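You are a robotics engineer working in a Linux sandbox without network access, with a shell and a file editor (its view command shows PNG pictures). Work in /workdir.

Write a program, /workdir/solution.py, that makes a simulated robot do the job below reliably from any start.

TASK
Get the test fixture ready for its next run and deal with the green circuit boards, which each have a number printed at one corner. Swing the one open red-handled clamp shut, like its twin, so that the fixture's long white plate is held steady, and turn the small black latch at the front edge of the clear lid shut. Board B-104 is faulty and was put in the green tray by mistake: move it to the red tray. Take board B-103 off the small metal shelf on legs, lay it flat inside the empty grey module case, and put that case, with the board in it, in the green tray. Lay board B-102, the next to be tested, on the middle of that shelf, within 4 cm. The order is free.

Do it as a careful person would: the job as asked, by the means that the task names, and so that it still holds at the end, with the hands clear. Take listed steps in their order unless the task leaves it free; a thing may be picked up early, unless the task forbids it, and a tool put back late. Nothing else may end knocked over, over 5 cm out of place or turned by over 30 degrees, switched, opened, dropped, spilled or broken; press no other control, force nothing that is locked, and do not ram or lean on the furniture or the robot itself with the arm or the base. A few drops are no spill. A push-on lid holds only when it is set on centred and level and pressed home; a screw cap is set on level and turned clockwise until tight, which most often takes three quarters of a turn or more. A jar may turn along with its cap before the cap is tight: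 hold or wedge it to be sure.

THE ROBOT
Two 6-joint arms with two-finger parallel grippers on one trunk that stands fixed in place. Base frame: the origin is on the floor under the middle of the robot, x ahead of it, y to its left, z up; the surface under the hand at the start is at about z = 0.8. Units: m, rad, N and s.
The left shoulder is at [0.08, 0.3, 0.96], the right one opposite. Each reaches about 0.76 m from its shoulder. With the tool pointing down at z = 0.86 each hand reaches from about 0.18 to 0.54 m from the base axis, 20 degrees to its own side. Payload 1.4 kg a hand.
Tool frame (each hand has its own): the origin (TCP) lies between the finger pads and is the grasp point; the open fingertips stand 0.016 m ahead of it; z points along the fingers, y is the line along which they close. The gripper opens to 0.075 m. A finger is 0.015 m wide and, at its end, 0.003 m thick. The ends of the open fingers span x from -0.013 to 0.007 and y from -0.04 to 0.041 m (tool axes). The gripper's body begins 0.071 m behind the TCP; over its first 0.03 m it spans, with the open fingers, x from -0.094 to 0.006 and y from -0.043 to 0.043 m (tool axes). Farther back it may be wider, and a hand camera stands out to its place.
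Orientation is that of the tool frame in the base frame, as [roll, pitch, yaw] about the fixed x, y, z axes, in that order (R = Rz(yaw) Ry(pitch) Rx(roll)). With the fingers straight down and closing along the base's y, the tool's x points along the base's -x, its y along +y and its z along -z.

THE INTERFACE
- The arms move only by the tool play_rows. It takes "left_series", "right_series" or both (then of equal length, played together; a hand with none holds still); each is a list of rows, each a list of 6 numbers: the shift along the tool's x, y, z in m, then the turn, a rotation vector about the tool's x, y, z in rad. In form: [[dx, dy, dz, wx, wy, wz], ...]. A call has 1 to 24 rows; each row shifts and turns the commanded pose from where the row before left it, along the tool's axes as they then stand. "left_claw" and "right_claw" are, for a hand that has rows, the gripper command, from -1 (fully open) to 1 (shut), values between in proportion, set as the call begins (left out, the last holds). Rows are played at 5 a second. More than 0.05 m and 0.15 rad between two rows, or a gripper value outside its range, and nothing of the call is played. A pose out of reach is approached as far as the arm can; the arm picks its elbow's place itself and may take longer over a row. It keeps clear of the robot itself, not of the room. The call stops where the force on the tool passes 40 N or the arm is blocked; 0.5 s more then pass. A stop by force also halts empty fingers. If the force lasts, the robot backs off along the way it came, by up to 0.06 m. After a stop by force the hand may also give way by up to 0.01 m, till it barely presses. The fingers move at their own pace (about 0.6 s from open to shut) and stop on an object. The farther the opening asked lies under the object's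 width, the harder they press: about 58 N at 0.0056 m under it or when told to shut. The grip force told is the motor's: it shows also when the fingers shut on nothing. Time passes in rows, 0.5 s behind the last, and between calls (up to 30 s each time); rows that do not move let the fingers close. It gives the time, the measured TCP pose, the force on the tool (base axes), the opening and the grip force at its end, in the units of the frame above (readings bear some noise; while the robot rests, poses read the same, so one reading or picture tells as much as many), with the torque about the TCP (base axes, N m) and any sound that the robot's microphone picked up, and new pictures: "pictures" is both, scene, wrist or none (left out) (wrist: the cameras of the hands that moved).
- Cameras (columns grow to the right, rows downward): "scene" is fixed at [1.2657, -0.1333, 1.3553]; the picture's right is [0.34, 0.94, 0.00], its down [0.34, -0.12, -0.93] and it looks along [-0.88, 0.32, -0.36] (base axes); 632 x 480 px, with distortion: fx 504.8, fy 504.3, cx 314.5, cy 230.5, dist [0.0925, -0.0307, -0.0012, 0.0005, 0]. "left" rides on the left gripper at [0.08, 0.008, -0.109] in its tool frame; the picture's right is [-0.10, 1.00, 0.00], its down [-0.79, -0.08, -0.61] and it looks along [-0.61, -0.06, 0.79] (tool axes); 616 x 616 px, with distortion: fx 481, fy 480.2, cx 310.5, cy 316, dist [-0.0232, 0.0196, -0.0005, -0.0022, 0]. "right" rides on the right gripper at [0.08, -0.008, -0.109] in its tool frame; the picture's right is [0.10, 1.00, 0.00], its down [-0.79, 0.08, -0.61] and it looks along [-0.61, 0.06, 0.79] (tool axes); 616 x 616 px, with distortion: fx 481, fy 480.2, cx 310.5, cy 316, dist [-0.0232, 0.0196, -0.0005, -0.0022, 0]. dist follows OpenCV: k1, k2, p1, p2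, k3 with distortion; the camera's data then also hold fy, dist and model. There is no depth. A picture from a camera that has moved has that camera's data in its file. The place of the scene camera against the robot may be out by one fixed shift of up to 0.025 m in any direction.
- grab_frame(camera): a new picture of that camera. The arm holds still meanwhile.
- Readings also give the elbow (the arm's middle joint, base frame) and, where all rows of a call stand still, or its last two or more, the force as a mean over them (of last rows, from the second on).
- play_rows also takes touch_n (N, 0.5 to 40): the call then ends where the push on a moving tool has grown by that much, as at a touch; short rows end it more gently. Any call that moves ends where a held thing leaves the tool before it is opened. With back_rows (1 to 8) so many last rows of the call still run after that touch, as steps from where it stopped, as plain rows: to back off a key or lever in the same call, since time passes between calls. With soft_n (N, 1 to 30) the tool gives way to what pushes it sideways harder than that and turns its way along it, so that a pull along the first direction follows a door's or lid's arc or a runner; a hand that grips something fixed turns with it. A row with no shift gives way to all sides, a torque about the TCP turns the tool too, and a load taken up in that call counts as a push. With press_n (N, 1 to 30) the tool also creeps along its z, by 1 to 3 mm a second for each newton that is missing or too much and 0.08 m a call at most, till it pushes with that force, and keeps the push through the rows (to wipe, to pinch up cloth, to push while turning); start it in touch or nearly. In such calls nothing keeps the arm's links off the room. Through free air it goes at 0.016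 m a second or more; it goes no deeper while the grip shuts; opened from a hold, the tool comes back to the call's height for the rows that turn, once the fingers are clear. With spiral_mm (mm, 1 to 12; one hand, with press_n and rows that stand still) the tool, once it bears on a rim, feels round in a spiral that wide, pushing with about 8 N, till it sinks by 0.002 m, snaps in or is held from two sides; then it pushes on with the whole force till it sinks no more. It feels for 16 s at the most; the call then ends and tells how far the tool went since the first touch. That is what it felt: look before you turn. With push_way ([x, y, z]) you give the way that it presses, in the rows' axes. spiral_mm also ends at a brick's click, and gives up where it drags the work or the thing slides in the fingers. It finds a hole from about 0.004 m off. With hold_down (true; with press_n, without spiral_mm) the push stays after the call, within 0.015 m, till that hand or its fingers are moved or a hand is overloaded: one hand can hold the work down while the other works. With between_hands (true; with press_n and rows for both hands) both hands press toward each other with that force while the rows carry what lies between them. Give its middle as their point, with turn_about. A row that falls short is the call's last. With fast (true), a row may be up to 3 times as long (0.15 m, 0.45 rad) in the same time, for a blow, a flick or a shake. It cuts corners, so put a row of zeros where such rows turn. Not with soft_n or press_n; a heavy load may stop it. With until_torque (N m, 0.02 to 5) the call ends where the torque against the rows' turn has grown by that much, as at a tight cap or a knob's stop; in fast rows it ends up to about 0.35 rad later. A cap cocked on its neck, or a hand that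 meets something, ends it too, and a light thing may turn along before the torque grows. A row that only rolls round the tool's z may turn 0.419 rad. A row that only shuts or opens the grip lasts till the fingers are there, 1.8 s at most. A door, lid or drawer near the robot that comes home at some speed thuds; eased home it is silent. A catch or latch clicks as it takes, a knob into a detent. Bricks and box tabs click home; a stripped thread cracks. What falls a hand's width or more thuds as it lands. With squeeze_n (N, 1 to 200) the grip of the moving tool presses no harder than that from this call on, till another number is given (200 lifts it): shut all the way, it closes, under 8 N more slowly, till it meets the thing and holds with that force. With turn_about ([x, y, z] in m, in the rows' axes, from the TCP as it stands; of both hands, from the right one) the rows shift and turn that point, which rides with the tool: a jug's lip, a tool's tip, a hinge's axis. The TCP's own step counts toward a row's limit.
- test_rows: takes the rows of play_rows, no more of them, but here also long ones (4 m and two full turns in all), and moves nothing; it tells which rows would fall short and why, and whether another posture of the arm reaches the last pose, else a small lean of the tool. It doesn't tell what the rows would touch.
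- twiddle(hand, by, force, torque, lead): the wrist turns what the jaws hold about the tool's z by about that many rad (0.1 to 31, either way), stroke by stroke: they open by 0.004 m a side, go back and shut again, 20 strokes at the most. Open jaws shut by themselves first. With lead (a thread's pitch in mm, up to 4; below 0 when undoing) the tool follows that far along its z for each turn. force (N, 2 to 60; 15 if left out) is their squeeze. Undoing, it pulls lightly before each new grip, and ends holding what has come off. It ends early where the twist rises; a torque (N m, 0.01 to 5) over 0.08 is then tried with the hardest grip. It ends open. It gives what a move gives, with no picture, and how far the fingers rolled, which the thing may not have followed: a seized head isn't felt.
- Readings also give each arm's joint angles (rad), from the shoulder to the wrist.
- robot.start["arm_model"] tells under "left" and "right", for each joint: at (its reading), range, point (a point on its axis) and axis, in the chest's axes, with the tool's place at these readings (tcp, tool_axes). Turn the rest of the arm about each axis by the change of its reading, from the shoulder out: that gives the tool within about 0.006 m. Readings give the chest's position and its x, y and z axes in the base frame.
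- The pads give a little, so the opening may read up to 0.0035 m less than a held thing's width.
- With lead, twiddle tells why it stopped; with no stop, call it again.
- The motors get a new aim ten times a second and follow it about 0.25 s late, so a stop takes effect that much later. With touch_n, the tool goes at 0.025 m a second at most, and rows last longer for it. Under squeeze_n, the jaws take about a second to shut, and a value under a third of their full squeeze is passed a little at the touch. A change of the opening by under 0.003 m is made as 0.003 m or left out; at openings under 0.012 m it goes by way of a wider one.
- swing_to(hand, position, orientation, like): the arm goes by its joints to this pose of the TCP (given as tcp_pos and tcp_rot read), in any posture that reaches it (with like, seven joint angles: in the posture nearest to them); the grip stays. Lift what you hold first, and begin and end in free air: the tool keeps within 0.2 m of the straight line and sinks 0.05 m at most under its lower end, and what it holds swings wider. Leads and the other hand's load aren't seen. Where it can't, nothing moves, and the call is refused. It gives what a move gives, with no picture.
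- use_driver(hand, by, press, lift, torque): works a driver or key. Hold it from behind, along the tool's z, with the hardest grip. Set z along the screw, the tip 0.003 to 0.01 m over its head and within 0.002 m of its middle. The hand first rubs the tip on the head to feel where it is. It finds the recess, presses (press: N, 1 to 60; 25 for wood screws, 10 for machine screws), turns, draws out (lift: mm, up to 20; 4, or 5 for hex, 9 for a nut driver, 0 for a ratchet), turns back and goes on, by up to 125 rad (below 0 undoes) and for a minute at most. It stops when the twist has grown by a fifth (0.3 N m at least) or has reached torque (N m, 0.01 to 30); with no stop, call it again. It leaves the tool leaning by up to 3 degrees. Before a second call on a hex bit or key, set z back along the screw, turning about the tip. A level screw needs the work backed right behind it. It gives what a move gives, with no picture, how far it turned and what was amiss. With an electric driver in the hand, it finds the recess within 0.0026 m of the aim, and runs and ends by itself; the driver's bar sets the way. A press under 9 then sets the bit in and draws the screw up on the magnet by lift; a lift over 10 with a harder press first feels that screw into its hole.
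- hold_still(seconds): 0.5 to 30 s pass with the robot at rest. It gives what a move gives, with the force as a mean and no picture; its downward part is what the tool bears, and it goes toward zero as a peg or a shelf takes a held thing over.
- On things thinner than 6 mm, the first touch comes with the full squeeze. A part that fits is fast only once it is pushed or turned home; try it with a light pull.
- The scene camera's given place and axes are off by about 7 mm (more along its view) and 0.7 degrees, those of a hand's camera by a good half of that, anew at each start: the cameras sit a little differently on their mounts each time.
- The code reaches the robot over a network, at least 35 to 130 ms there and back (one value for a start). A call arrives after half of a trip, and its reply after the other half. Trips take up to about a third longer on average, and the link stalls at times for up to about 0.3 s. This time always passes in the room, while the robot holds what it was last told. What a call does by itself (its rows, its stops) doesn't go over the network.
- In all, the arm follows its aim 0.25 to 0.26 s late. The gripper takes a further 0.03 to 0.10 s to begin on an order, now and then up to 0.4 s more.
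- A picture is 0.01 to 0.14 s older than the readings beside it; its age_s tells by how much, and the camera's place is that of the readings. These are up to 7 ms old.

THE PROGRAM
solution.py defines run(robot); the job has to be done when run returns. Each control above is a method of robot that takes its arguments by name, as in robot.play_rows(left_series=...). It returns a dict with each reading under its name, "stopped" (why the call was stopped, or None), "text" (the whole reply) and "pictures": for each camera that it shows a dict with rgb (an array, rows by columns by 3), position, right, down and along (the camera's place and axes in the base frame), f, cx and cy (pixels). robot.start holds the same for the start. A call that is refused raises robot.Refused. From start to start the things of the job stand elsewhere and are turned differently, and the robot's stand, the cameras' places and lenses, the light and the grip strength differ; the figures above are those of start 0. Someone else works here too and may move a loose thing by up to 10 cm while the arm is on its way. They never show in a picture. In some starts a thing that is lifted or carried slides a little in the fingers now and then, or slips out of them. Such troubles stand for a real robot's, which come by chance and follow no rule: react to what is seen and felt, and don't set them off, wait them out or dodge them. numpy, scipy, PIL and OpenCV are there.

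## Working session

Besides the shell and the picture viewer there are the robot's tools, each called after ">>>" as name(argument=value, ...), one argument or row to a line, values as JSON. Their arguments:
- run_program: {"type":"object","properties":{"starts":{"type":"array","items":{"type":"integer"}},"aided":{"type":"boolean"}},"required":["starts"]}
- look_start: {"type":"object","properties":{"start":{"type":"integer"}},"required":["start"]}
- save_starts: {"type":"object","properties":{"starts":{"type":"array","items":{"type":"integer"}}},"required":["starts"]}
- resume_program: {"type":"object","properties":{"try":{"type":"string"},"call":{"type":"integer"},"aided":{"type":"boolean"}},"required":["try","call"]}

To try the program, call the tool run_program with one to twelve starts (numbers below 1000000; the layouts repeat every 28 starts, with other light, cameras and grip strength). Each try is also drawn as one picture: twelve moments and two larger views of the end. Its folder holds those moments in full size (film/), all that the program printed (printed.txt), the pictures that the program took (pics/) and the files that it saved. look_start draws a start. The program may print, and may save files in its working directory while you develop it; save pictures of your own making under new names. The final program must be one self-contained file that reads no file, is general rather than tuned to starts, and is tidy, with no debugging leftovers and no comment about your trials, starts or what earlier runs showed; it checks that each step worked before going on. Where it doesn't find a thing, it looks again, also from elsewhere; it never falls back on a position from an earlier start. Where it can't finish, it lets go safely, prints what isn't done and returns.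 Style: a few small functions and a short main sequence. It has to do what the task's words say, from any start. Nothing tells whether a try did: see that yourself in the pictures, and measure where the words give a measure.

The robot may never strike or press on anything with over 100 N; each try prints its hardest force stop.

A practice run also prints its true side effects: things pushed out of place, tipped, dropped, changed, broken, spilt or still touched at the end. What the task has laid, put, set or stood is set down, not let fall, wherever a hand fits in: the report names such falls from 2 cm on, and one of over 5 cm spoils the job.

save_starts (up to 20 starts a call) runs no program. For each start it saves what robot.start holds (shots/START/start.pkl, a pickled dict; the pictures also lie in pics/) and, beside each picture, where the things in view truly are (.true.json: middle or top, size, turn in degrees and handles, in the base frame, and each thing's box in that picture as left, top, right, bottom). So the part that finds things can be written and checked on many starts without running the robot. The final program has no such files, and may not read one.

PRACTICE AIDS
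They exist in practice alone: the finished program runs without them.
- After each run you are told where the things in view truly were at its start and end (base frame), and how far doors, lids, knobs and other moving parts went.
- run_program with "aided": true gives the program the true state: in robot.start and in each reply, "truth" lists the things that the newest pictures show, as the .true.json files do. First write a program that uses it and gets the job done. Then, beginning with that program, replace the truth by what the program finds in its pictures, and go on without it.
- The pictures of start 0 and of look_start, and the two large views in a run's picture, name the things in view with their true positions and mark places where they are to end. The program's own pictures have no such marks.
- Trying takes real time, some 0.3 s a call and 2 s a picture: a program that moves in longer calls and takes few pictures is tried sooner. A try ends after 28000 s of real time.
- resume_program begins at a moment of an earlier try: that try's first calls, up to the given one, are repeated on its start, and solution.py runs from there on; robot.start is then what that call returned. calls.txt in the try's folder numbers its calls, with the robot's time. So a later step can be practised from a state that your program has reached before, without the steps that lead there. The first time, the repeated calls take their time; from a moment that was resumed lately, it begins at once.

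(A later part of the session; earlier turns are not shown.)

View /workdir/v/a.png

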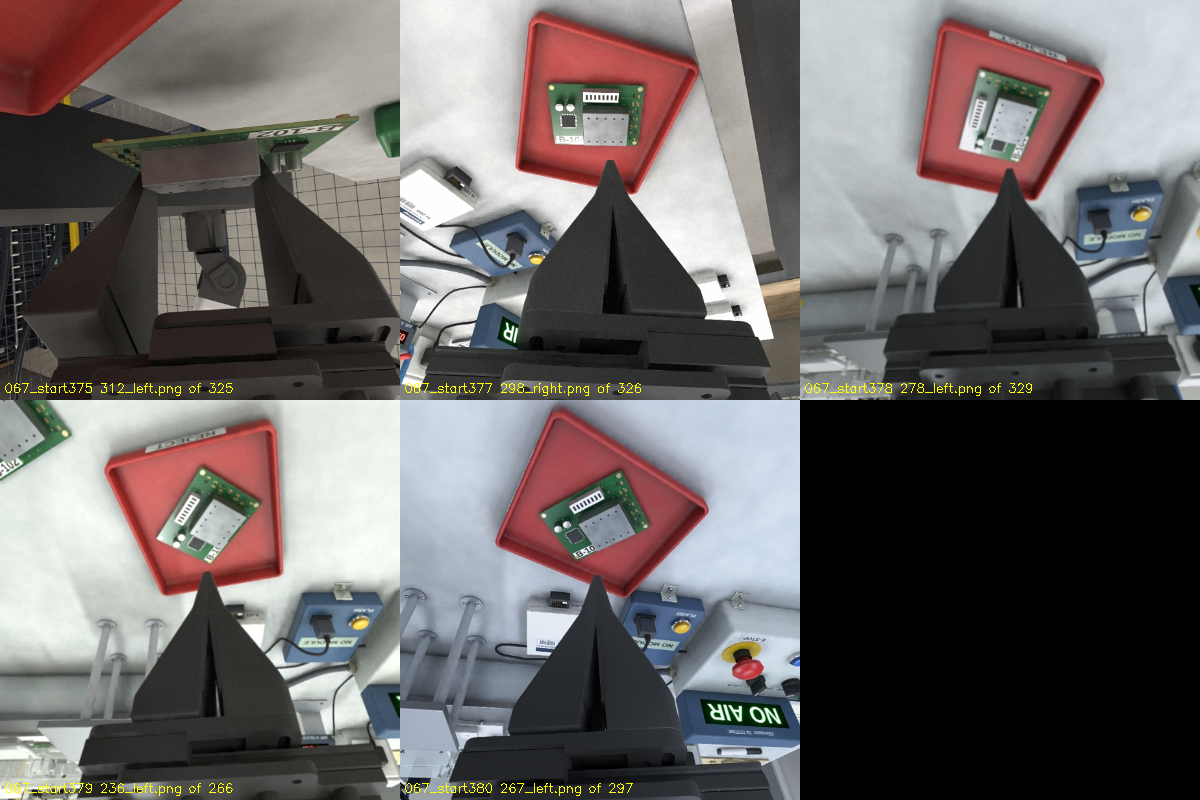

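>>> run_program(
  starts=[381,382,383,384,385,386],
)

```text
start 381: the program ran to its end; ended at 536 s after 312 calls; force stops 0; side effects: none; picture: runs/068_start381/film.png
truly, at the start (base frame, m): console-side clamp lever middle [0.78, 0.191, 0.932], turned to 58.0 degrees (shut 0.0, open 58.0); lid latch middle [0.677, -0.266, 0.936], turned to 90.0 degrees (shut 0.0, open 90.0); circuit board middle [0.4, -0.23, 0.813], turned 90.0 degrees; red tray top [0.284, 0.107, 0.803], turned -17.0 degrees; circuit board middle [0.608, 0.003, 0.97], turned 81.0 degrees; grey module case middle [0.424, -0.053, 0.807], turned -89.0 degrees; green tray top [0.4, -0.23, 0.803], turned 90.0 degrees; circuit board middle [0.253, -0.064, 0.809], turned -166.0 degrees; pick-off shelf top [0.59, 0.026, 0.961], turned 90.0 degrees; pass tray middle [0.4, -0.23, 0.811], turned 90.0 degrees; programming plug middle [0.5, 0.295, 0.847], turned 90.0 degrees; flash button middle [0.502, 0.348, 0.835], slid to -0.0 (shut 0.0, open 0.004); emergency stop button middle [0.51, 0.435, 0.886], slid to 0.0 (shut 0.0, open 0.008); electronics module middle [0.562, 0.185, 0.81], turned 93.0 degrees; module cover middle [0.57, 0.185, 0.818], turned 93.0 degrees; reject tray middle [0.284, 0.107, 0.811], turned -17.0 degrees
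truly, at the end (base frame, m): console-side clamp lever middle [0.78, 0.143, 0.955], turned to -0.0 degrees (shut 0.0, open 58.0); lid latch middle [0.677, -0.265, 0.936], turned to -0.0 degrees (shut 0.0, open 90.0); circuit board middle [0.284, 0.107, 0.813], turned 177.0 degrees; red tray top [0.284, 0.107, 0.803], turned -17.0 degrees; circuit board middle [0.395, -0.228, 0.815], turned -30.0 degrees; grey module case middle [0.403, -0.233, 0.811], turned -120.0 degrees; circuit board middle [0.589, 0.016, 0.97], turned 120.0 degrees; pick-off shelf top [0.59, 0.026, 0.961], turned 90.0 degrees; emergency stop button middle [0.51, 0.435, 0.886], slid to 0.0 (shut 0.0, open 0.008); pass tray middle [0.4, -0.23, 0.811], turned 90.0 degrees; flash button middle [0.502, 0.348, 0.835], slid to -0.0 (shut 0.0, open 0.004); programming plug middle [0.5, 0.295, 0.847], turned 90.0 degrees; reject tray middle [0.284, 0.107, 0.811], turned -17.0 degrees; grey case cover middle [0.55, -0.485, 0.806], turned 94.0 degrees
truly, parts that move: console-side clamp lever turns from 0 (shut) to 58 (open) degrees: 58 at the start, -0 to 58 on the way, -0 at the end; lid latch turns from 0 (shut) to 90 (open) degrees: 90 at the start, -0 to 90 on the way, -0 at the end; flash button slides from 0 (shut) to 4 (open) mm: -0 at the start, -0 to -0 on the way, -0 at the end; emergency stop button slides from 0 (shut) to 8 (open) mm: 0 at the start, 0 to 0 on the way, 0 at the end; reset button slides from 0 (shut) to 4 (open) mm: -0 at the start, -0 to -0 on the way, -0 at the end; start button slides from 0 (shut) to 4 (open) mm: -0 at the start, -0 to -0 on the way, -0 at the end; tester mode dial turns from 0 (shut) to 60 (open) degrees: 0 at the start, 0 to 0 on the way, 0 at the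 end; console-side clamp arm turns from 0 (shut) to 90 (open) degrees: 88 at the start, 0 to 88 on the way, 0 at the end
All done.

start 382: the program ran to its end; ended at 528 s after 286 calls; force stops 0; side effects: none; picture: runs/068_start382/film.png
truly, at the start (base frame, m): console-side clamp lever middle [0.83, 0.241, 0.932], turned to 58.0 degrees (shut 0.0, open 58.0); lid latch middle [0.727, -0.216, 0.936], turned to 90.0 degrees (shut 0.0, open 90.0); circuit board middle [0.45, -0.18, 0.813], turned 90.0 degrees; red tray top [0.37, 0.294, 0.803], turned 139.0 degrees; circuit board middle [0.634, 0.064, 0.97], turned 51.0 degrees; grey module case middle [0.471, 0.033, 0.807], turned -140.0 degrees; green tray top [0.45, -0.18, 0.803], turned 90.0 degrees; circuit board middle [0.316, 0.025, 0.809], turned 70.0 degrees; pick-off shelf top [0.64, 0.076, 0.961], turned 90.0 degrees; reject tray middle [0.37, 0.294, 0.811], turned 139.0 degrees; pass tray middle [0.45, -0.18, 0.811], turned 90.0 degrees; programming plug middle [0.55, 0.345, 0.847], turned 90.0 degrees; flash button middle [0.552, 0.398, 0.835], slid to -0.0 (shut 0.0, open 0.004); electronics module middle [0.612, 0.235, 0.81], turned 93.0 degrees; module cover middle [0.62, 0.235, 0.818], turned 93.0 degrees; emergency stop button middle [0.56, 0.485, 0.886], slid to 0.0 (shut 0.0, open 0.008)
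truly, at the end (base frame, m): console-side clamp lever middle [0.83, 0.193, 0.955], turned to -0.0 degrees (shut 0.0, open 58.0); lid latch middle [0.727, -0.215, 0.936], turned to -0.0 degrees (shut 0.0, open 90.0); circuit board middle [0.377, 0.296, 0.813], turned 124.0 degrees; red tray top [0.37, 0.294, 0.803], turned 139.0 degrees; circuit board middle [0.444, -0.175, 0.815], turned 150.0 degrees; grey module case middle [0.452, -0.18, 0.811], turned -120.0 degrees; green tray top [0.45, -0.18, 0.803], turned 90.0 degrees; circuit board middle [0.638, 0.064, 0.97], turned 150.0 degrees; pick-off shelf top [0.64, 0.076, 0.961], turned 90.0 degrees; reject tray middle [0.37, 0.294, 0.811], turned 139.0 degrees; module cover middle [0.37, 0.65, 0.818], turned 90.0 degrees; electronics module middle [0.362, 0.65, 0.81], turned 90.0 degrees; emergency stop button middle [0.56, 0.485, 0.886], slid to 0.0 (shut 0.0, open 0.008); programming plug middle [0.55, 0.345, 0.847], turned 90.0 degrees; flash button middle [0.552, 0.398, 0.835], slid to -0.0 (shut 0.0, open 0.004); pass tray middle [0.45, -0.18, 0.811], turned 90.0 degrees
truly, parts that move: console-side clamp lever turns from 0 (shut) to 58 (open) degrees: 58 at the start, -0 to 58 on the way, -0 at the end; lid latch turns from 0 (shut) to 90 (open) degrees: 90 at the start, -0 to 90 on the way, -0 at the end; flash button slides from 0 (shut) to 4 (open) mm: -0 at the start, -0 to -0 on the way, -0 at the end; emergency stop button slides from 0 (shut) to 8 (open) mm: 0 at the start, 0 to 0 on the way, 0 at the end; reset button slides from 0 (shut) to 4 (open) mm: -0 at the start, -0 to -0 on the way, -0 at the end; sprung pressure fingers slides from 0 (shut) to 3 (open) mm: 1.4 at the start, 1.4 to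 1.4 on the way, 1.4 at the end; acrylic fixture lid turns from 0 (shut) to 72 (open) degrees: -0 at the start, -0 to -0 on the way, -0 at the end; console-side clamp arm turns from 0 (shut) to 90 (open) degrees: 88 at the start, 0 to 88 on the way, 0 at the end
All done.

start 383: the program ran to its end; ended at 520 s after 289 calls; force stops 0; side effects: none; picture: runs/068_start383/film.png
truly, at the start (base frame, m): console-side clamp lever middle [0.83, 0.241, 0.932], turned to 58.0 degrees (shut 0.0, open 58.0); lid latch middle [0.727, -0.216, 0.936], turned to 90.0 degrees (shut 0.0, open 90.0); circuit board middle [0.45, -0.18, 0.813], turned 90.0 degrees; red tray top [0.398, 0.229, 0.803], turned 153.0 degrees; circuit board middle [0.656, 0.091, 0.97], turned 167.0 degrees; grey module case middle [0.479, 0.028, 0.807], turned -128.0 degrees; green tray top [0.45, -0.18, 0.803], turned 90.0 degrees; circuit board middle [0.3, 0.057, 0.809], turned 93.0 degrees; pick-off shelf top [0.64, 0.076, 0.961], turned 90.0 degrees; reject tray middle [0.398, 0.229, 0.811], turned 153.0 degrees; pass tray middle [0.45, -0.18, 0.811], turned 90.0 degrees; programming plug middle [0.55, 0.345, 0.847], turned 90.0 degrees; flash button middle [0.552, 0.398, 0.835], slid to -0.0 (shut 0.0, open 0.004); electronics module middle [0.612, 0.235, 0.81], turned 93.0 degrees; module cover middle [0.62, 0.235, 0.818], turned 93.0 degrees; emergency stop button middle [0.56, 0.485, 0.886], slid to 0.0 (shut 0.0, open 0.008)
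truly, at the end (base frame, m): console-side clamp lever middle [0.83, 0.193, 0.955], turned to -0.0 degrees (shut 0.0, open 58.0); lid latch middle [0.727, -0.215, 0.936], turned to -0.0 degrees (shut 0.0, open 90.0); circuit board middle [0.4, 0.232, 0.813], turned 152.0 degrees; red tray top [0.398, 0.229, 0.803], turned 152.0 degrees; circuit board middle [0.442, -0.177, 0.815], turned 150.0 degrees; grey module case middle [0.45, -0.181, 0.811], turned -120.0 degrees; green tray top [0.45, -0.18, 0.803], turned 90.0 degrees; circuit board middle [0.641, 0.064, 0.97], turned 75.0 degrees; pick-off shelf top [0.64, 0.076, 0.961], turned 90.0 degrees; reject tray middle [0.398, 0.229, 0.811], turned 152.0 degrees; module cover middle [0.37, 0.65, 0.818], turned 90.0 degrees; electronics module middle [0.362, 0.65, 0.81], turned 90.0 degrees; emergency stop button middle [0.56, 0.485, 0.886], slid to 0.0 (shut 0.0, open 0.008); programming plug middle [0.55, 0.345, 0.847], turned 90.0 degrees; flash button middle [0.552, 0.398, 0.835], slid to -0.0 (shut 0.0, open 0.004); pass tray middle [0.45, -0.18, 0.811], turned 90.0 degrees
truly, parts that move: console-side clamp lever turns from 0 (shut) to 58 (open) degrees: 58 at the start, -0 to 58 on the way, -0 at the end; lid latch turns from 0 (shut) to 90 (open) degrees: 90 at the start, -0 to 90 on the way, -0 at the end; flash button slides from 0 (shut) to 4 (open) mm: -0 at the start, -0 to -0 on the way, -0 at the end; emergency stop button slides from 0 (shut) to 8 (open) mm: 0 at the start, 0 to 0 on the way, 0 at the end; console-side clamp arm turns from 0 (shut) to 90 (open) degrees: 88 at the start, 0 to 88 on the way, 0 at the end; sprung pressure fingers slides from 0 (shut) to 3 (open) mm: 1.4 at the start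, 1.4 to 1.4 on the way, 1.4 at the end; acrylic fixture lid turns from 0 (shut) to 72 (open) degrees: -0 at the start, -0 to -0 on the way, -0 at the end; air regulator knob turns from 0 (shut) to 270 (open) degrees: 225 at the start, 225 to 225 on the way, 225 at the end
All done.

start 384: the program ran to its end; ended at 620 s after 339 calls; force stops 0; side effects: none; picture: runs/068_start384/film.png
truly, at the start (base frame, m): console-side clamp lever middle [0.78, 0.091, 0.932], turned to 58.0 degrees (shut 0.0, open 58.0); lid latch middle [0.677, -0.366, 0.936], turned to 90.0 degrees (shut 0.0, open 90.0); circuit board middle [0.4, -0.33, 0.813], turned 90.0 degrees; circuit board middle [0.566, -0.064, 0.97], turned 128.0 degrees; grey module case middle [0.425, -0.153, 0.807], turned -62.0 degrees; green tray top [0.4, -0.33, 0.803], turned 90.0 degrees; circuit board middle [0.277, -0.139, 0.809], turned -101.0 degrees; pick-off shelf top [0.59, -0.074, 0.961], turned 90.0 degrees; pass tray middle [0.4, -0.33, 0.811], turned 90.0 degrees; emergency stop button middle [0.51, 0.335, 0.886], slid to 0.0 (shut 0.0, open 0.008); flash button middle [0.502, 0.248, 0.835], slid to -0.0 (shut 0.0, open 0.004); programming plug middle [0.5, 0.195, 0.847], turned 90.0 degrees; reset button middle [0.505, 0.425, 0.867], slid to -0.0 (shut 0.0, open 0.004); start button middle [0.505, 0.465, 0.867], slid to -0.0 (shut 0.0, open 0.004); reject tray middle [0.34, 0.106, 0.811], turned -112.0 degrees; module cover middle [0.32, 0.5, 0.818], turned 90.0 degrees
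truly, at the end (base frame, m): console-side clamp lever middle [0.78, 0.043, 0.955], turned to -0.0 degrees (shut 0.0, open 58.0); lid latch middle [0.677, -0.365, 0.936], turned to -0.0 degrees (shut 0.0, open 90.0); circuit board middle [0.402, -0.327, 0.815], turned 0.0 degrees; grey module case middle [0.408, -0.328, 0.811], turned -90.0 degrees; green tray top [0.4, -0.33, 0.803], turned 90.0 degrees; circuit board middle [0.589, -0.086, 0.97], turned -150.0 degrees; pick-off shelf top [0.59, -0.074, 0.961], turned 90.0 degrees; module cover middle [0.32, 0.5, 0.818], turned 90.0 degrees; electronics module middle [0.312, 0.5, 0.81], turned 90.0 degrees; pass tray middle [0.4, -0.33, 0.811], turned 90.0 degrees; module cover middle [0.32, 0.65, 0.818], turned 90.0 degrees; reset button middle [0.505, 0.425, 0.867], slid to -0.0 (shut 0.0, open 0.004); start button middle [0.505, 0.465, 0.867], slid to -0.0 (shut 0.0, open 0.004); electronics module middle [0.312, 0.65, 0.81], turned 90.0 degrees; emergency stop button middle [0.51, 0.335, 0.886], slid to 0.0 (shut 0.0, open 0.008); flash button middle [0.502, 0.248, 0.835], slid to -0.0 (shut 0.0, open 0.004)
truly, parts that move: console-side clamp lever turns from 0 (shut) to 58 (open) degrees: 58 at the start, -0 to 58 on the way, -0 at the end; lid latch turns from 0 (shut) to 90 (open) degrees: 90 at the start, -0 to 90 on the way, -0 at the end; emergency stop button slides from 0 (shut) to 8 (open) mm: 0 at the start, 0 to 0 on the way, 0 at the end; flash button slides from 0 (shut) to 4 (open) mm: -0 at the start, -0 to -0 on the way, -0 at the end; reset button slides from 0 (shut) to 4 (open) mm: -0 at the start, -0 to -0 on the way, -0 at the end; start button slides from 0 (shut) to 4 (open) mm: -0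 at the start, -0 to -0 on the way, -0 at the end; press lever turns from 0 (shut) to 100 (open) degrees: -0 at the start, -0 to -0 on the way, -0 at the end; console-side clamp arm turns from 0 (shut) to 90 (open) degrees: 88 at the start, 0 to 88 on the way, 0 at the end
B-102: it is no longer where it was
All done.

start 385: the program ran to its end; ended at 556 s after 309 calls; force stops 0; side effects: none; picture: runs/068_start385/film.png
truly, at the start (base frame, m): console-side clamp lever middle [0.78, 0.391, 0.932], turned to 58.0 degrees (shut 0.0, open 58.0); lid latch middle [0.677, -0.066, 0.936], turned to 90.0 degrees (shut 0.0, open 90.0); circuit board middle [0.4, -0.03, 0.813], turned 90.0 degrees; circuit board middle [0.581, 0.204, 0.97], turned -34.0 degrees; grey module case middle [0.427, 0.14, 0.807], turned -48.0 degrees; green tray top [0.4, -0.03, 0.803], turned 90.0 degrees; circuit board middle [0.248, 0.171, 0.809], turned 52.0 degrees; pick-off shelf top [0.59, 0.226, 0.961], turned 90.0 degrees; reject tray middle [0.339, 0.382, 0.811], turned -164.0 degrees; grey case cover middle [0.55, -0.285, 0.806], turned 94.0 degrees; electronics module middle [0.562, 0.385, 0.81], turned 93.0 degrees; module cover middle [0.57, 0.385, 0.818], turned 93.0 degrees; programming plug middle [0.5, 0.495, 0.847], turned 90.0 degrees; programming lead middle [0.622, 0.423, 0.813]; flash button middle [0.502, 0.548, 0.835], slid to -0.0 (shut 0.0, open 0.004); pass tray middle [0.4, -0.03, 0.811], turned 90.0 degrees
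truly, at the end (base frame, m): console-side clamp lever middle [0.78, 0.343, 0.955], turned to -0.0 degrees (shut 0.0, open 58.0); lid latch middle [0.677, -0.065, 0.936], turned to -0.0 degrees (shut 0.0, open 90.0); circuit board middle [0.338, 0.383, 0.813], turned 135.0 degrees; red tray top [0.339, 0.382, 0.803], turned -164.0 degrees; circuit board middle [0.396, -0.03, 0.815], turned 180.0 degrees; grey module case middle [0.405, -0.032, 0.811], turned -90.0 degrees; green tray top [0.4, -0.03, 0.803], turned 90.0 degrees; circuit board middle [0.588, 0.214, 0.97], turned 75.0 degrees; pick-off shelf top [0.59, 0.226, 0.961], turned 90.0 degrees; reject tray middle [0.339, 0.382, 0.811], turned -164.0 degrees; programming plug middle [0.5, 0.495, 0.847], turned 90.0 degrees; flash button middle [0.502, 0.548, 0.835], slid to -0.0 (shut 0.0, open 0.004); emergency stop button middle [0.51, 0.635, 0.886], slid to 0.0 (shut 0.0, open 0.008); module cover middle [0.57, 0.385, 0.818], turned 93.0 degrees; electronics module middle [0.562, 0.385, 0.81], turned 93.0 degrees; grey case cover middle [0.55, -0.285, 0.806], turned 94.0 degrees
truly, parts that move: console-side clamp lever turns from 0 (shut) to 58 (open) degrees: 58 at the start, -0 to 58 on the way, -0 at the end; lid latch turns from 0 (shut) to 90 (open) degrees: 90 at the start, -0 to 90 on the way, -0 at the end; flash button slides from 0 (shut) to 4 (open) mm: -0 at the start, -0 to -0 on the way, -0 at the end; emergency stop button slides from 0 (shut) to 8 (open) mm: 0 at the start, 0 to 0 on the way, 0 at the end; console-side clamp arm turns from 0 (shut) to 90 (open) degrees: 88 at the start, 0 to 88 on the way, 0 at the end; sprung pressure fingers slides from 0 (shut) to 3 (open) mm: 1.4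 at the start, 1.4 to 1.4 on the way, 1.4 at the end; acrylic fixture lid turns from 0 (shut) to 72 (open) degrees: -0 at the start, -0 to -0 on the way, -0 at the end; reset button slides from 0 (shut) to 4 (open) mm: -0 at the start, -0 to -0 on the way, -0 at the end
All done.

start 386: the program ran to its end; ended at 475 s after 263 calls; force stops 0; side effects: none; picture: runs/068_start386/film.png
truly, at the start (base frame, m): console-side clamp lever middle [0.78, 0.391, 0.932], turned to 58.0 degrees (shut 0.0, open 58.0); lid latch middle [0.677, -0.066, 0.936], turned to 90.0 degrees (shut 0.0, open 90.0); circuit board middle [0.4, -0.03, 0.813], turned 90.0 degrees; red tray top [0.314, 0.413, 0.803], turned 48.0 degrees; circuit board middle [0.571, 0.223, 0.97], turned -171.0 degrees; grey module case middle [0.438, 0.167, 0.807], turned -46.0 degrees; green tray top [0.4, -0.03, 0.803], turned 90.0 degrees; circuit board middle [0.29, 0.15, 0.809], turned -3.0 degrees; pick-off shelf top [0.59, 0.226, 0.961], turned 90.0 degrees; reject tray middle [0.314, 0.413, 0.811], turned 48.0 degrees; grey case cover middle [0.55, -0.285, 0.806], turned 94.0 degrees; electronics module middle [0.562, 0.385, 0.81], turned 93.0 degrees; module cover middle [0.57, 0.385, 0.818], turned 93.0 degrees; programming plug middle [0.5, 0.495, 0.847], turned 90.0 degrees; programming lead middle [0.622, 0.423, 0.813]; flash button middle [0.502, 0.548, 0.835], slid to -0.0 (shut 0.0, open 0.004)
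truly, at the end (base frame, m): console-side clamp lever middle [0.78, 0.343, 0.955], turned to -0.0 degrees (shut 0.0, open 58.0); lid latch middle [0.677, -0.065, 0.936], turned to -0.0 degrees (shut 0.0, open 90.0); circuit board middle [0.313, 0.413, 0.813], turned 139.0 degrees; red tray top [0.314, 0.413, 0.803], turned 48.0 degrees; circuit board middle [0.398, -0.031, 0.815], turned -178.0 degrees; grey module case middle [0.406, -0.031, 0.811], turned -90.0 degrees; green tray top [0.4, -0.03, 0.803], turned 90.0 degrees; circuit board middle [0.589, 0.214, 0.97], turned 75.0 degrees; pick-off shelf top [0.59, 0.226, 0.961], turned 90.0 degrees; reject tray middle [0.314, 0.413, 0.811], turned 48.0 degrees; programming plug middle [0.5, 0.495, 0.847], turned 90.0 degrees; flash button middle [0.502, 0.548, 0.835], slid to -0.0 (shut 0.0, open 0.004); emergency stop button middle [0.51, 0.635, 0.886], slid to 0.0 (shut 0.0, open 0.008); module cover middle [0.57, 0.385, 0.818], turned 93.0 degrees; electronics module middle [0.562, 0.385, 0.81], turned 93.0 degrees; grey case cover middle [0.55, -0.285, 0.806], turned 94.0 degrees
truly, parts that move: console-side clamp lever turns from 0 (shut) to 58 (open) degrees: 58 at the start, -0 to 58 on the way, -0 at the end; lid latch turns from 0 (shut) to 90 (open) degrees: 90 at the start, -0 to 90 on the way, -0 at the end; flash button slides from 0 (shut) to 4 (open) mm: -0 at the start, -0 to -0 on the way, -0 at the end; emergency stop button slides from 0 (shut) to 8 (open) mm: 0 at the start, 0 to 0 on the way, 0 at the end; sprung pressure fingers slides from 0 (shut) to 3 (open) mm: 1.4 at the start, 1.4 to 1.4 on the way, 1.4 at the end; acrylic fixture lid turns from 0 (shut) to 72 (open) degrees: -0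 at the start, -0 to -0 on the way, -0 at the end; console-side clamp arm turns from 0 (shut) to 90 (open) degrees: 88 at the start, 0 to 88 on the way, 0 at the end; air regulator knob turns from 0 (shut) to 270 (open) degrees: 225 at the start, 225 to 225 on the way, 225 at the end
All done.
```

>>> run_program(
  starts=[387,388,389,390,391],
)

```text
start 387: the program ran to its end; ended at 1510 s after 902 calls; force stops 0; side effects: board was dropped, not set down; picture: runs/069_start387/film.png
truly, at the start (base frame, m): console-side clamp lever middle [0.78, 0.091, 0.932], turned to 58.0 degrees (shut 0.0, open 58.0); lid latch middle [0.677, -0.366, 0.936], turned to 90.0 degrees (shut 0.0, open 90.0); circuit board middle [0.4, -0.33, 0.813], turned 90.0 degrees; circuit board middle [0.584, -0.092, 0.97], turned 38.0 degrees; grey module case middle [0.408, -0.144, 0.807], turned -98.0 degrees; green tray top [0.4, -0.33, 0.803], turned 90.0 degrees; circuit board middle [0.267, -0.164, 0.809], turned -72.0 degrees; pick-off shelf top [0.59, -0.074, 0.961], turned 90.0 degrees; pass tray middle [0.4, -0.33, 0.811], turned 90.0 degrees; emergency stop button middle [0.51, 0.335, 0.886], slid to 0.0 (shut 0.0, open 0.008); flash button middle [0.502, 0.248, 0.835], slid to -0.0 (shut 0.0, open 0.004); programming plug middle [0.5, 0.195, 0.847], turned 90.0 degrees; reset button middle [0.505, 0.425, 0.867], slid to -0.0 (shut 0.0, open 0.004); start button middle [0.505, 0.465, 0.867], slid to -0.0 (shut 0.0, open 0.004); module cover middle [0.32, 0.5, 0.818], turned 90.0 degrees; electronics module middle [0.312, 0.5, 0.81], turned 90.0 degrees
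truly, at the end (base frame, m): console-side clamp lever middle [0.78, 0.043, 0.955], turned to -0.0 degrees (shut 0.0, open 58.0); lid latch middle [0.677, -0.365, 0.936], turned to -0.0 degrees (shut 0.0, open 90.0); circuit board middle [0.475, 0.051, 0.811], turned 75.0 degrees; grey module case middle [0.408, -0.144, 0.807], turned -98.0 degrees; green tray top [0.4, -0.33, 0.803], turned 90.0 degrees; circuit board middle [0.267, -0.164, 0.809], turned -72.0 degrees; pick-off shelf top [0.59, -0.074, 0.961], turned 90.0 degrees; module cover middle [0.32, 0.5, 0.818], turned 90.0 degrees; electronics module middle [0.312, 0.5, 0.81], turned 90.0 degrees; pass tray middle [0.4, -0.33, 0.811], turned 90.0 degrees; reset button middle [0.505, 0.425, 0.867], slid to -0.0 (shut 0.0, open 0.004); module cover middle [0.32, 0.65, 0.818], turned 90.0 degrees; start button middle [0.505, 0.465, 0.867], slid to -0.0 (shut 0.0, open 0.004); emergency stop button middle [0.51, 0.335, 0.886], slid to 0.0 (shut 0.0, open 0.008); electronics module middle [0.312, 0.65, 0.81], turned 90.0 degrees; flash button middle [0.502, 0.248, 0.835], slid to -0.0 (shut 0.0, open 0.004)
truly, parts that move: console-side clamp lever turns from 0 (shut) to 58 (open) degrees: 58 at the start, -0 to 58 on the way, -0 at the end; lid latch turns from 0 (shut) to 90 (open) degrees: 90 at the start, -0 to 90 on the way, -0 at the end; emergency stop button slides from 0 (shut) to 8 (open) mm: 0 at the start, 0 to 0 on the way, 0 at the end; flash button slides from 0 (shut) to 4 (open) mm: -0 at the start, -0 to -0 on the way, -0 at the end; reset button slides from 0 (shut) to 4 (open) mm: -0 at the start, -0 to -0 on the way, -0 at the end; start button slides from 0 (shut) to 4 (open) mm: -0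 at the start, -0 to -0 on the way, -0 at the end; console-side clamp arm turns from 0 (shut) to 90 (open) degrees: 88 at the start, 0 to 88 on the way, 0 at the end; sprung pressure fingers slides from 0 (shut) to 3 (open) mm: 1.4 at the start, 1.4 to 1.4 on the way, 1.4 at the end
B-103: stopped in row 5 (right hand): the held thing left the tool; the commanded pose is now the measured one
B-103: B-103 was not found
B-103: B-103 was not found
B-103: B-103 was not found
B-103: B-103 was not found
B-103: no free way
B-103: the arm fell short
B-103: the arm fell short
B-103: the arm fell short
B-103: the arm fell short
B-103: the arm fell short
B-103: the arm fell short
B-103: the arm fell short
B-103: the arm fell short
B-103: B-103 was not found
B-103: B-103 was not found
B-103: B-103 was not found
B-103: B-103 was not found
B-103: B-103 was not found
B-103: no free way
B-103: the arm fell short
B-103: the arm fell short
B-103: the arm fell short
B-103: the arm fell short
B-103: the arm fell short
B-103: the arm fell short
B-103: the arm fell short
B-103: the arm fell short
Not done: B-103 in the case, the case in the green tray, B-102 on the shelf.

start 388: the program ran to its end; ended at 603 s after 340 calls; force stops 0; side effects: none; picture: runs/069_start388/film.png
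truly, at the start (base frame, m): console-side clamp lever middle [0.78, 0.191, 0.932], turned to 58.0 degrees (shut 0.0, open 58.0); lid latch middle [0.677, -0.266, 0.936], turned to 90.0 degrees (shut 0.0, open 90.0); circuit board middle [0.4, -0.23, 0.813], turned 90.0 degrees; red tray top [0.364, 0.123, 0.803], turned -79.0 degrees; circuit board middle [0.61, 0.04, 0.97], turned -180.0 degrees; grey module case middle [0.442, -0.061, 0.807], turned -161.0 degrees; green tray top [0.4, -0.23, 0.803], turned 90.0 degrees; circuit board middle [0.286, -0.059, 0.809], turned 145.0 degrees; pick-off shelf top [0.59, 0.026, 0.961], turned 90.0 degrees; pass tray middle [0.4, -0.23, 0.811], turned 90.0 degrees; programming plug middle [0.5, 0.295, 0.847], turned 90.0 degrees; flash button middle [0.502, 0.348, 0.835], slid to -0.0 (shut 0.0, open 0.004); emergency stop button middle [0.51, 0.435, 0.886], slid to 0.0 (shut 0.0, open 0.008); reject tray middle [0.364, 0.123, 0.811], turned -79.0 degrees; electronics module middle [0.562, 0.185, 0.81], turned 93.0 degrees; module cover middle [0.57, 0.185, 0.818], turned 93.0 degrees
truly, at the end (base frame, m): console-side clamp lever middle [0.78, 0.143, 0.955], turned to -0.0 degrees (shut 0.0, open 58.0); lid latch middle [0.677, -0.265, 0.936], turned to -0.0 degrees (shut 0.0, open 90.0); circuit board middle [0.36, 0.124, 0.813], turned 146.0 degrees; red tray top [0.364, 0.123, 0.803], turned -79.0 degrees; circuit board middle [0.394, -0.226, 0.815], turned 149.0 degrees; grey module case middle [0.402, -0.233, 0.811], turned -120.0 degrees; green tray top [0.399, -0.232, 0.803], turned 89.0 degrees; circuit board middle [0.589, 0.012, 0.97], turned -120.0 degrees; pick-off shelf top [0.59, 0.026, 0.961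], turned 90.0 degrees; module cover middle [0.32, 0.6, 0.818], turned 90.0 degrees; electronics module middle [0.312, 0.6, 0.81], turned 90.0 degrees; emergency stop button middle [0.51, 0.435, 0.886], slid to 0.0 (shut 0.0, open 0.008); pass tray middle [0.399, -0.232, 0.811], turned 89.0 degrees; reset button middle [0.505, 0.525, 0.867], slid to -0.0 (shut 0.0, open 0.004); flash button middle [0.502, 0.348, 0.835], slid to -0.0 (shut 0.0, open 0.004); programming plug middle [0.5, 0.295, 0.847], turned 90.0 degrees
truly, parts that move: console-side clamp lever turns from 0 (shut) to 58 (open) degrees: 58 at the start, -0 to 58 on the way, -0 at the end; lid latch turns from 0 (shut) to 90 (open) degrees: 90 at the start, -0 to 90 on the way, -0 at the end; flash button slides from 0 (shut) to 4 (open) mm: -0 at the start, -0 to -0 on the way, -0 at the end; emergency stop button slides from 0 (shut) to 8 (open) mm: 0 at the start, 0 to 0 on the way, 0 at the end; reset button slides from 0 (shut) to 4 (open) mm: -0 at the start, -0 to -0 on the way, -0 at the end; tester mode dial turns from 0 (shut) to 60 (open) degrees: 0 at the start, 0 to 0 on the way, 0 at the end; start button slides from 0 (shut) to 4 (open) mm: -0 at the start, -0 to -0 on the way, -0 at the end; console-side clamp arm turns from 0 (shut) to 90 (open) degrees: 88 at the start, 0 to 88 on the way, 0 at the end
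B-104: the red tray is no longer where it was
All done.

start 389: the program ran to its end; ended at 523 s after 279 calls; force stops 0; side effects: none; picture: runs/069_start389/film.png
truly, at the start (base frame, m): console-side clamp lever middle [0.78, 0.191, 0.932], turned to 58.0 degrees (shut 0.0, open 58.0); lid latch middle [0.677, -0.266, 0.936], turned to 90.0 degrees (shut 0.0, open 90.0); circuit board middle [0.4, -0.23, 0.813], turned 90.0 degrees; circuit board middle [0.61, 0.033, 0.97], turned -79.0 degrees; grey module case middle [0.399, -0.035, 0.807], turned 4.0 degrees; green tray top [0.4, -0.23, 0.803], turned 90.0 degrees; circuit board middle [0.255, -0.041, 0.809], turned 131.0 degrees; pick-off shelf top [0.59, 0.026, 0.961], turned 90.0 degrees; pass tray middle [0.4, -0.23, 0.811], turned 90.0 degrees; programming plug middle [0.5, 0.295, 0.847], turned 90.0 degrees; flash button middle [0.502, 0.348, 0.835], slid to -0.0 (shut 0.0, open 0.004); reject tray middle [0.342, 0.192, 0.811], turned -84.0 degrees; emergency stop button middle [0.51, 0.435, 0.886], slid to 0.0 (shut 0.0, open 0.008); electronics module middle [0.562, 0.185, 0.81], turned 93.0 degrees; module cover middle [0.57, 0.185, 0.818], turned 93.0 degrees; programming lead middle [0.622, 0.223, 0.813]
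truly, at the end (base frame, m): console-side clamp lever middle [0.78, 0.143, 0.955], turned to -0.0 degrees (shut 0.0, open 58.0); lid latch middle [0.677, -0.265, 0.936], turned to -0.0 degrees (shut 0.0, open 90.0); circuit board middle [0.394, -0.235, 0.815], turned -150.0 degrees; grey module case middle [0.401, -0.23, 0.811], turned -60.0 degrees; green tray top [0.4, -0.23, 0.803], turned 90.0 degrees; circuit board middle [0.59, 0.014, 0.97], turned -120.0 degrees; pick-off shelf top [0.59, 0.026, 0.961], turned 90.0 degrees; module cover middle [0.32, 0.6, 0.818], turned 90.0 degrees; electronics module middle [0.312, 0.6, 0.81], turned 90.0 degrees; emergency stop button middle [0.51, 0.435, 0.886], slid to 0.0 (shut 0.0, open 0.008); reject tray middle [0.342, 0.192, 0.811], turned -84.0 degrees; reset button middle [0.505, 0.525, 0.867], slid to -0.0 (shut 0.0, open 0.004); flash button middle [0.502, 0.348, 0.835], slid to -0.0 (shut 0.0, open 0.004); pass tray middle [0.4, -0.23, 0.811], turned 90.0 degrees; programming plug middle [0.5, 0.295, 0.847], turned 90.0 degrees; start button middle [0.505, 0.565, 0.867], slid to -0.0 (shut 0.0, open 0.004)
truly, parts that move: console-side clamp lever turns from 0 (shut) to 58 (open) degrees: 58 at the start, -0 to 58 on the way, -0 at the end; lid latch turns from 0 (shut) to 90 (open) degrees: 90 at the start, -0 to 90 on the way, -0 at the end; flash button slides from 0 (shut) to 4 (open) mm: -0 at the start, -0 to -0 on the way, -0 at the end; emergency stop button slides from 0 (shut) to 8 (open) mm: 0 at the start, 0 to 0 on the way, 0 at the end; reset button slides from 0 (shut) to 4 (open) mm: -0 at the start, -0 to -0 on the way, -0 at the end; start button slides from 0 (shut) to 4 (open) mm: -0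 at the start, -0 to -0 on the way, -0 at the end; sprung pressure fingers slides from 0 (shut) to 3 (open) mm: 1.4 at the start, 1.4 to 1.4 on the way, 1.4 at the end; console-side clamp arm turns from 0 (shut) to 90 (open) degrees: 88 at the start, 0 to 88 on the way, 0 at the end
All done.

start 390: the program ran to its end; ended at 491 s after 272 calls; force stops 0; side effects: none; picture: runs/069_start390/film.png
truly, at the start (base frame, m): console-side clamp lever middle [0.83, 0.241, 0.932], turned to 58.0 degrees (shut 0.0, open 58.0); lid latch middle [0.727, -0.216, 0.936], turned to 90.0 degrees (shut 0.0, open 90.0); circuit board middle [0.45, -0.18, 0.813], turned 90.0 degrees; red tray top [0.369, 0.224, 0.803], turned 168.0 degrees; circuit board middle [0.607, 0.035, 0.97], turned 92.0 degrees; grey module case middle [0.469, 0.026, 0.807], turned -153.0 degrees; green tray top [0.45, -0.18, 0.803], turned 90.0 degrees; circuit board middle [0.318, -0.034, 0.809], turned 153.0 degrees; pick-off shelf top [0.64, 0.076, 0.961], turned 90.0 degrees; reject tray middle [0.369, 0.224, 0.811], turned 168.0 degrees; pass tray middle [0.45, -0.18, 0.811], turned 90.0 degrees; programming plug middle [0.55, 0.345, 0.847], turned 90.0 degrees; flash button middle [0.552, 0.398, 0.835], slid to -0.0 (shut 0.0, open 0.004); electronics module middle [0.612, 0.235, 0.81], turned 93.0 degrees; module cover middle [0.62, 0.235, 0.818], turned 93.0 degrees; emergency stop button middle [0.56, 0.485, 0.886], slid to 0.0 (shut 0.0, open 0.008)
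truly, at the end (base frame, m): console-side clamp lever middle [0.83, 0.193, 0.955], turned to -0.0 degrees (shut 0.0, open 58.0); lid latch middle [0.727, -0.215, 0.936], turned to -0.0 degrees (shut 0.0, open 90.0); circuit board middle [0.371, 0.232, 0.813], turned 153.0 degrees; red tray top [0.369, 0.224, 0.803], turned 168.0 degrees; circuit board middle [0.445, -0.177, 0.815], turned -30.0 degrees; grey module case middle [0.453, -0.182, 0.811], turned -120.0 degrees; green tray top [0.45, -0.18, 0.803], turned 90.0 degrees; circuit board middle [0.64, 0.063, 0.97], turned -120.0 degrees; pick-off shelf top [0.64, 0.076, 0.961], turned 90.0 degrees; reject tray middle [0.369, 0.224, 0.811], turned 168.0 degrees; module cover middle [0.37, 0.65, 0.818], turned 90.0 degrees; electronics module middle [0.362, 0.65, 0.81], turned 90.0 degrees; emergency stop button middle [0.56, 0.485, 0.886], slid to 0.0 (shut 0.0, open 0.008); programming plug middle [0.55, 0.345, 0.847], turned 90.0 degrees; flash button middle [0.552, 0.398, 0.835], slid to -0.0 (shut 0.0, open 0.004); pass tray middle [0.45, -0.18, 0.811], turned 90.0 degrees
truly, parts that move: console-side clamp lever turns from 0 (shut) to 58 (open) degrees: 58 at the start, -0 to 58 on the way, -0 at the end; lid latch turns from 0 (shut) to 90 (open) degrees: 90 at the start, -0 to 90 on the way, -0 at the end; flash button slides from 0 (shut) to 4 (open) mm: -0 at the start, -0 to -0 on the way, -0 at the end; emergency stop button slides from 0 (shut) to 8 (open) mm: 0 at the start, 0 to 0 on the way, 0 at the end; reset button slides from 0 (shut) to 4 (open) mm: -0 at the start, -0 to -0 on the way, -0 at the end; console-side clamp arm turns from 0 (shut) to 90 (open) degrees: 88 at the start,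 0 to 88 on the way, 0 at the end; sprung pressure fingers slides from 0 (shut) to 3 (open) mm: 1.4 at the start, 1.4 to 1.4 on the way, 1.4 at the end; acrylic fixture lid turns from 0 (shut) to 72 (open) degrees: -0 at the start, -0 to -0 on the way, -0 at the end
All done.

start 391: the program ran to its end; ended at 439 s after 243 calls; force stops 0; side effects: none; picture: runs/069_start391/film.png
truly, at the start (base frame, m): console-side clamp lever middle [0.78, 0.391, 0.932], turned to 58.0 degrees (shut 0.0, open 58.0); lid latch middle [0.677, -0.066, 0.936], turned to 90.0 degrees (shut 0.0, open 90.0); circuit board middle [0.4, -0.03, 0.813], turned 90.0 degrees; red tray top [0.351, 0.382, 0.803], turned 159.0 degrees; circuit board middle [0.601, 0.237, 0.97], turned -67.0 degrees; grey module case middle [0.418, 0.154, 0.807], turned -28.0 degrees; green tray top [0.4, -0.03, 0.803], turned 90.0 degrees; circuit board middle [0.28, 0.198, 0.809], turned 98.0 degrees; pick-off shelf top [0.59, 0.226, 0.961], turned 90.0 degrees; reject tray middle [0.351, 0.382, 0.811], turned 159.0 degrees; grey case cover middle [0.55, -0.285, 0.806], turned 94.0 degrees; electronics module middle [0.562, 0.385, 0.81], turned 93.0 degrees; module cover middle [0.57, 0.385, 0.818], turned 93.0 degrees; programming plug middle [0.5, 0.495, 0.847], turned 90.0 degrees; programming lead middle [0.622, 0.423, 0.813]; flash button middle [0.502, 0.548, 0.835], slid to -0.0 (shut 0.0, open 0.004)
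truly, at the end (base frame, m): console-side clamp lever middle [0.78, 0.343, 0.955], turned to -0.0 degrees (shut 0.0, open 58.0); lid latch middle [0.677, -0.065, 0.936], turned to -0.0 degrees (shut 0.0, open 90.0); circuit board middle [0.352, 0.384, 0.813], turned 129.0 degrees; red tray top [0.351, 0.382, 0.803], turned 159.0 degrees; circuit board middle [0.394, -0.036, 0.815], turned -165.0 degrees; grey module case middle [0.404, -0.032, 0.811], turned -75.0 degrees; green tray top [0.4, -0.03, 0.803], turned 90.0 degrees; circuit board middle [0.589, 0.213, 0.97], turned 165.0 degrees; pick-off shelf top [0.59, 0.226, 0.961], turned 90.0 degrees; reject tray middle [0.351, 0.382, 0.811], turned 159.0 degrees; programming plug middle [0.5, 0.495, 0.847], turned 90.0 degrees; flash button middle [0.502, 0.548, 0.835], slid to -0.0 (shut 0.0, open 0.004); emergency stop button middle [0.51, 0.635, 0.886], slid to 0.0 (shut 0.0, open 0.008); module cover middle [0.57, 0.385, 0.818], turned 93.0 degrees; electronics module middle [0.562, 0.385, 0.81], turned 93.0 degrees; grey case cover middle [0.55, -0.285, 0.806], turned 94.0 degrees
truly, parts that move: console-side clamp lever turns from 0 (shut) to 58 (open) degrees: 58 at the start, -0 to 58 on the way, -0 at the end; lid latch turns from 0 (shut) to 90 (open) degrees: 90 at the start, -0 to 90 on the way, -0 at the end; flash button slides from 0 (shut) to 4 (open) mm: -0 at the start, -0 to -0 on the way, -0 at the end; emergency stop button slides from 0 (shut) to 8 (open) mm: 0 at the start, 0 to 0 on the way, 0 at the end; sprung pressure fingers slides from 0 (shut) to 3 (open) mm: 1.4 at the start, 1.4 to 1.4 on the way, 1.4 at the end; acrylic fixture lid turns from 0 (shut) to 72 (open) degrees: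 -0 at the start, -0 to -0 on the way, -0 at the end; console-side clamp arm turns from 0 (shut) to 90 (open) degrees: 88 at the start, 0 to 88 on the way, 0 at the end; air regulator knob turns from 0 (shut) to 270 (open) degrees: 225 at the start, 225 to 225 on the way, 225 at the end
B-102: it is no longer where it was
All done.
```

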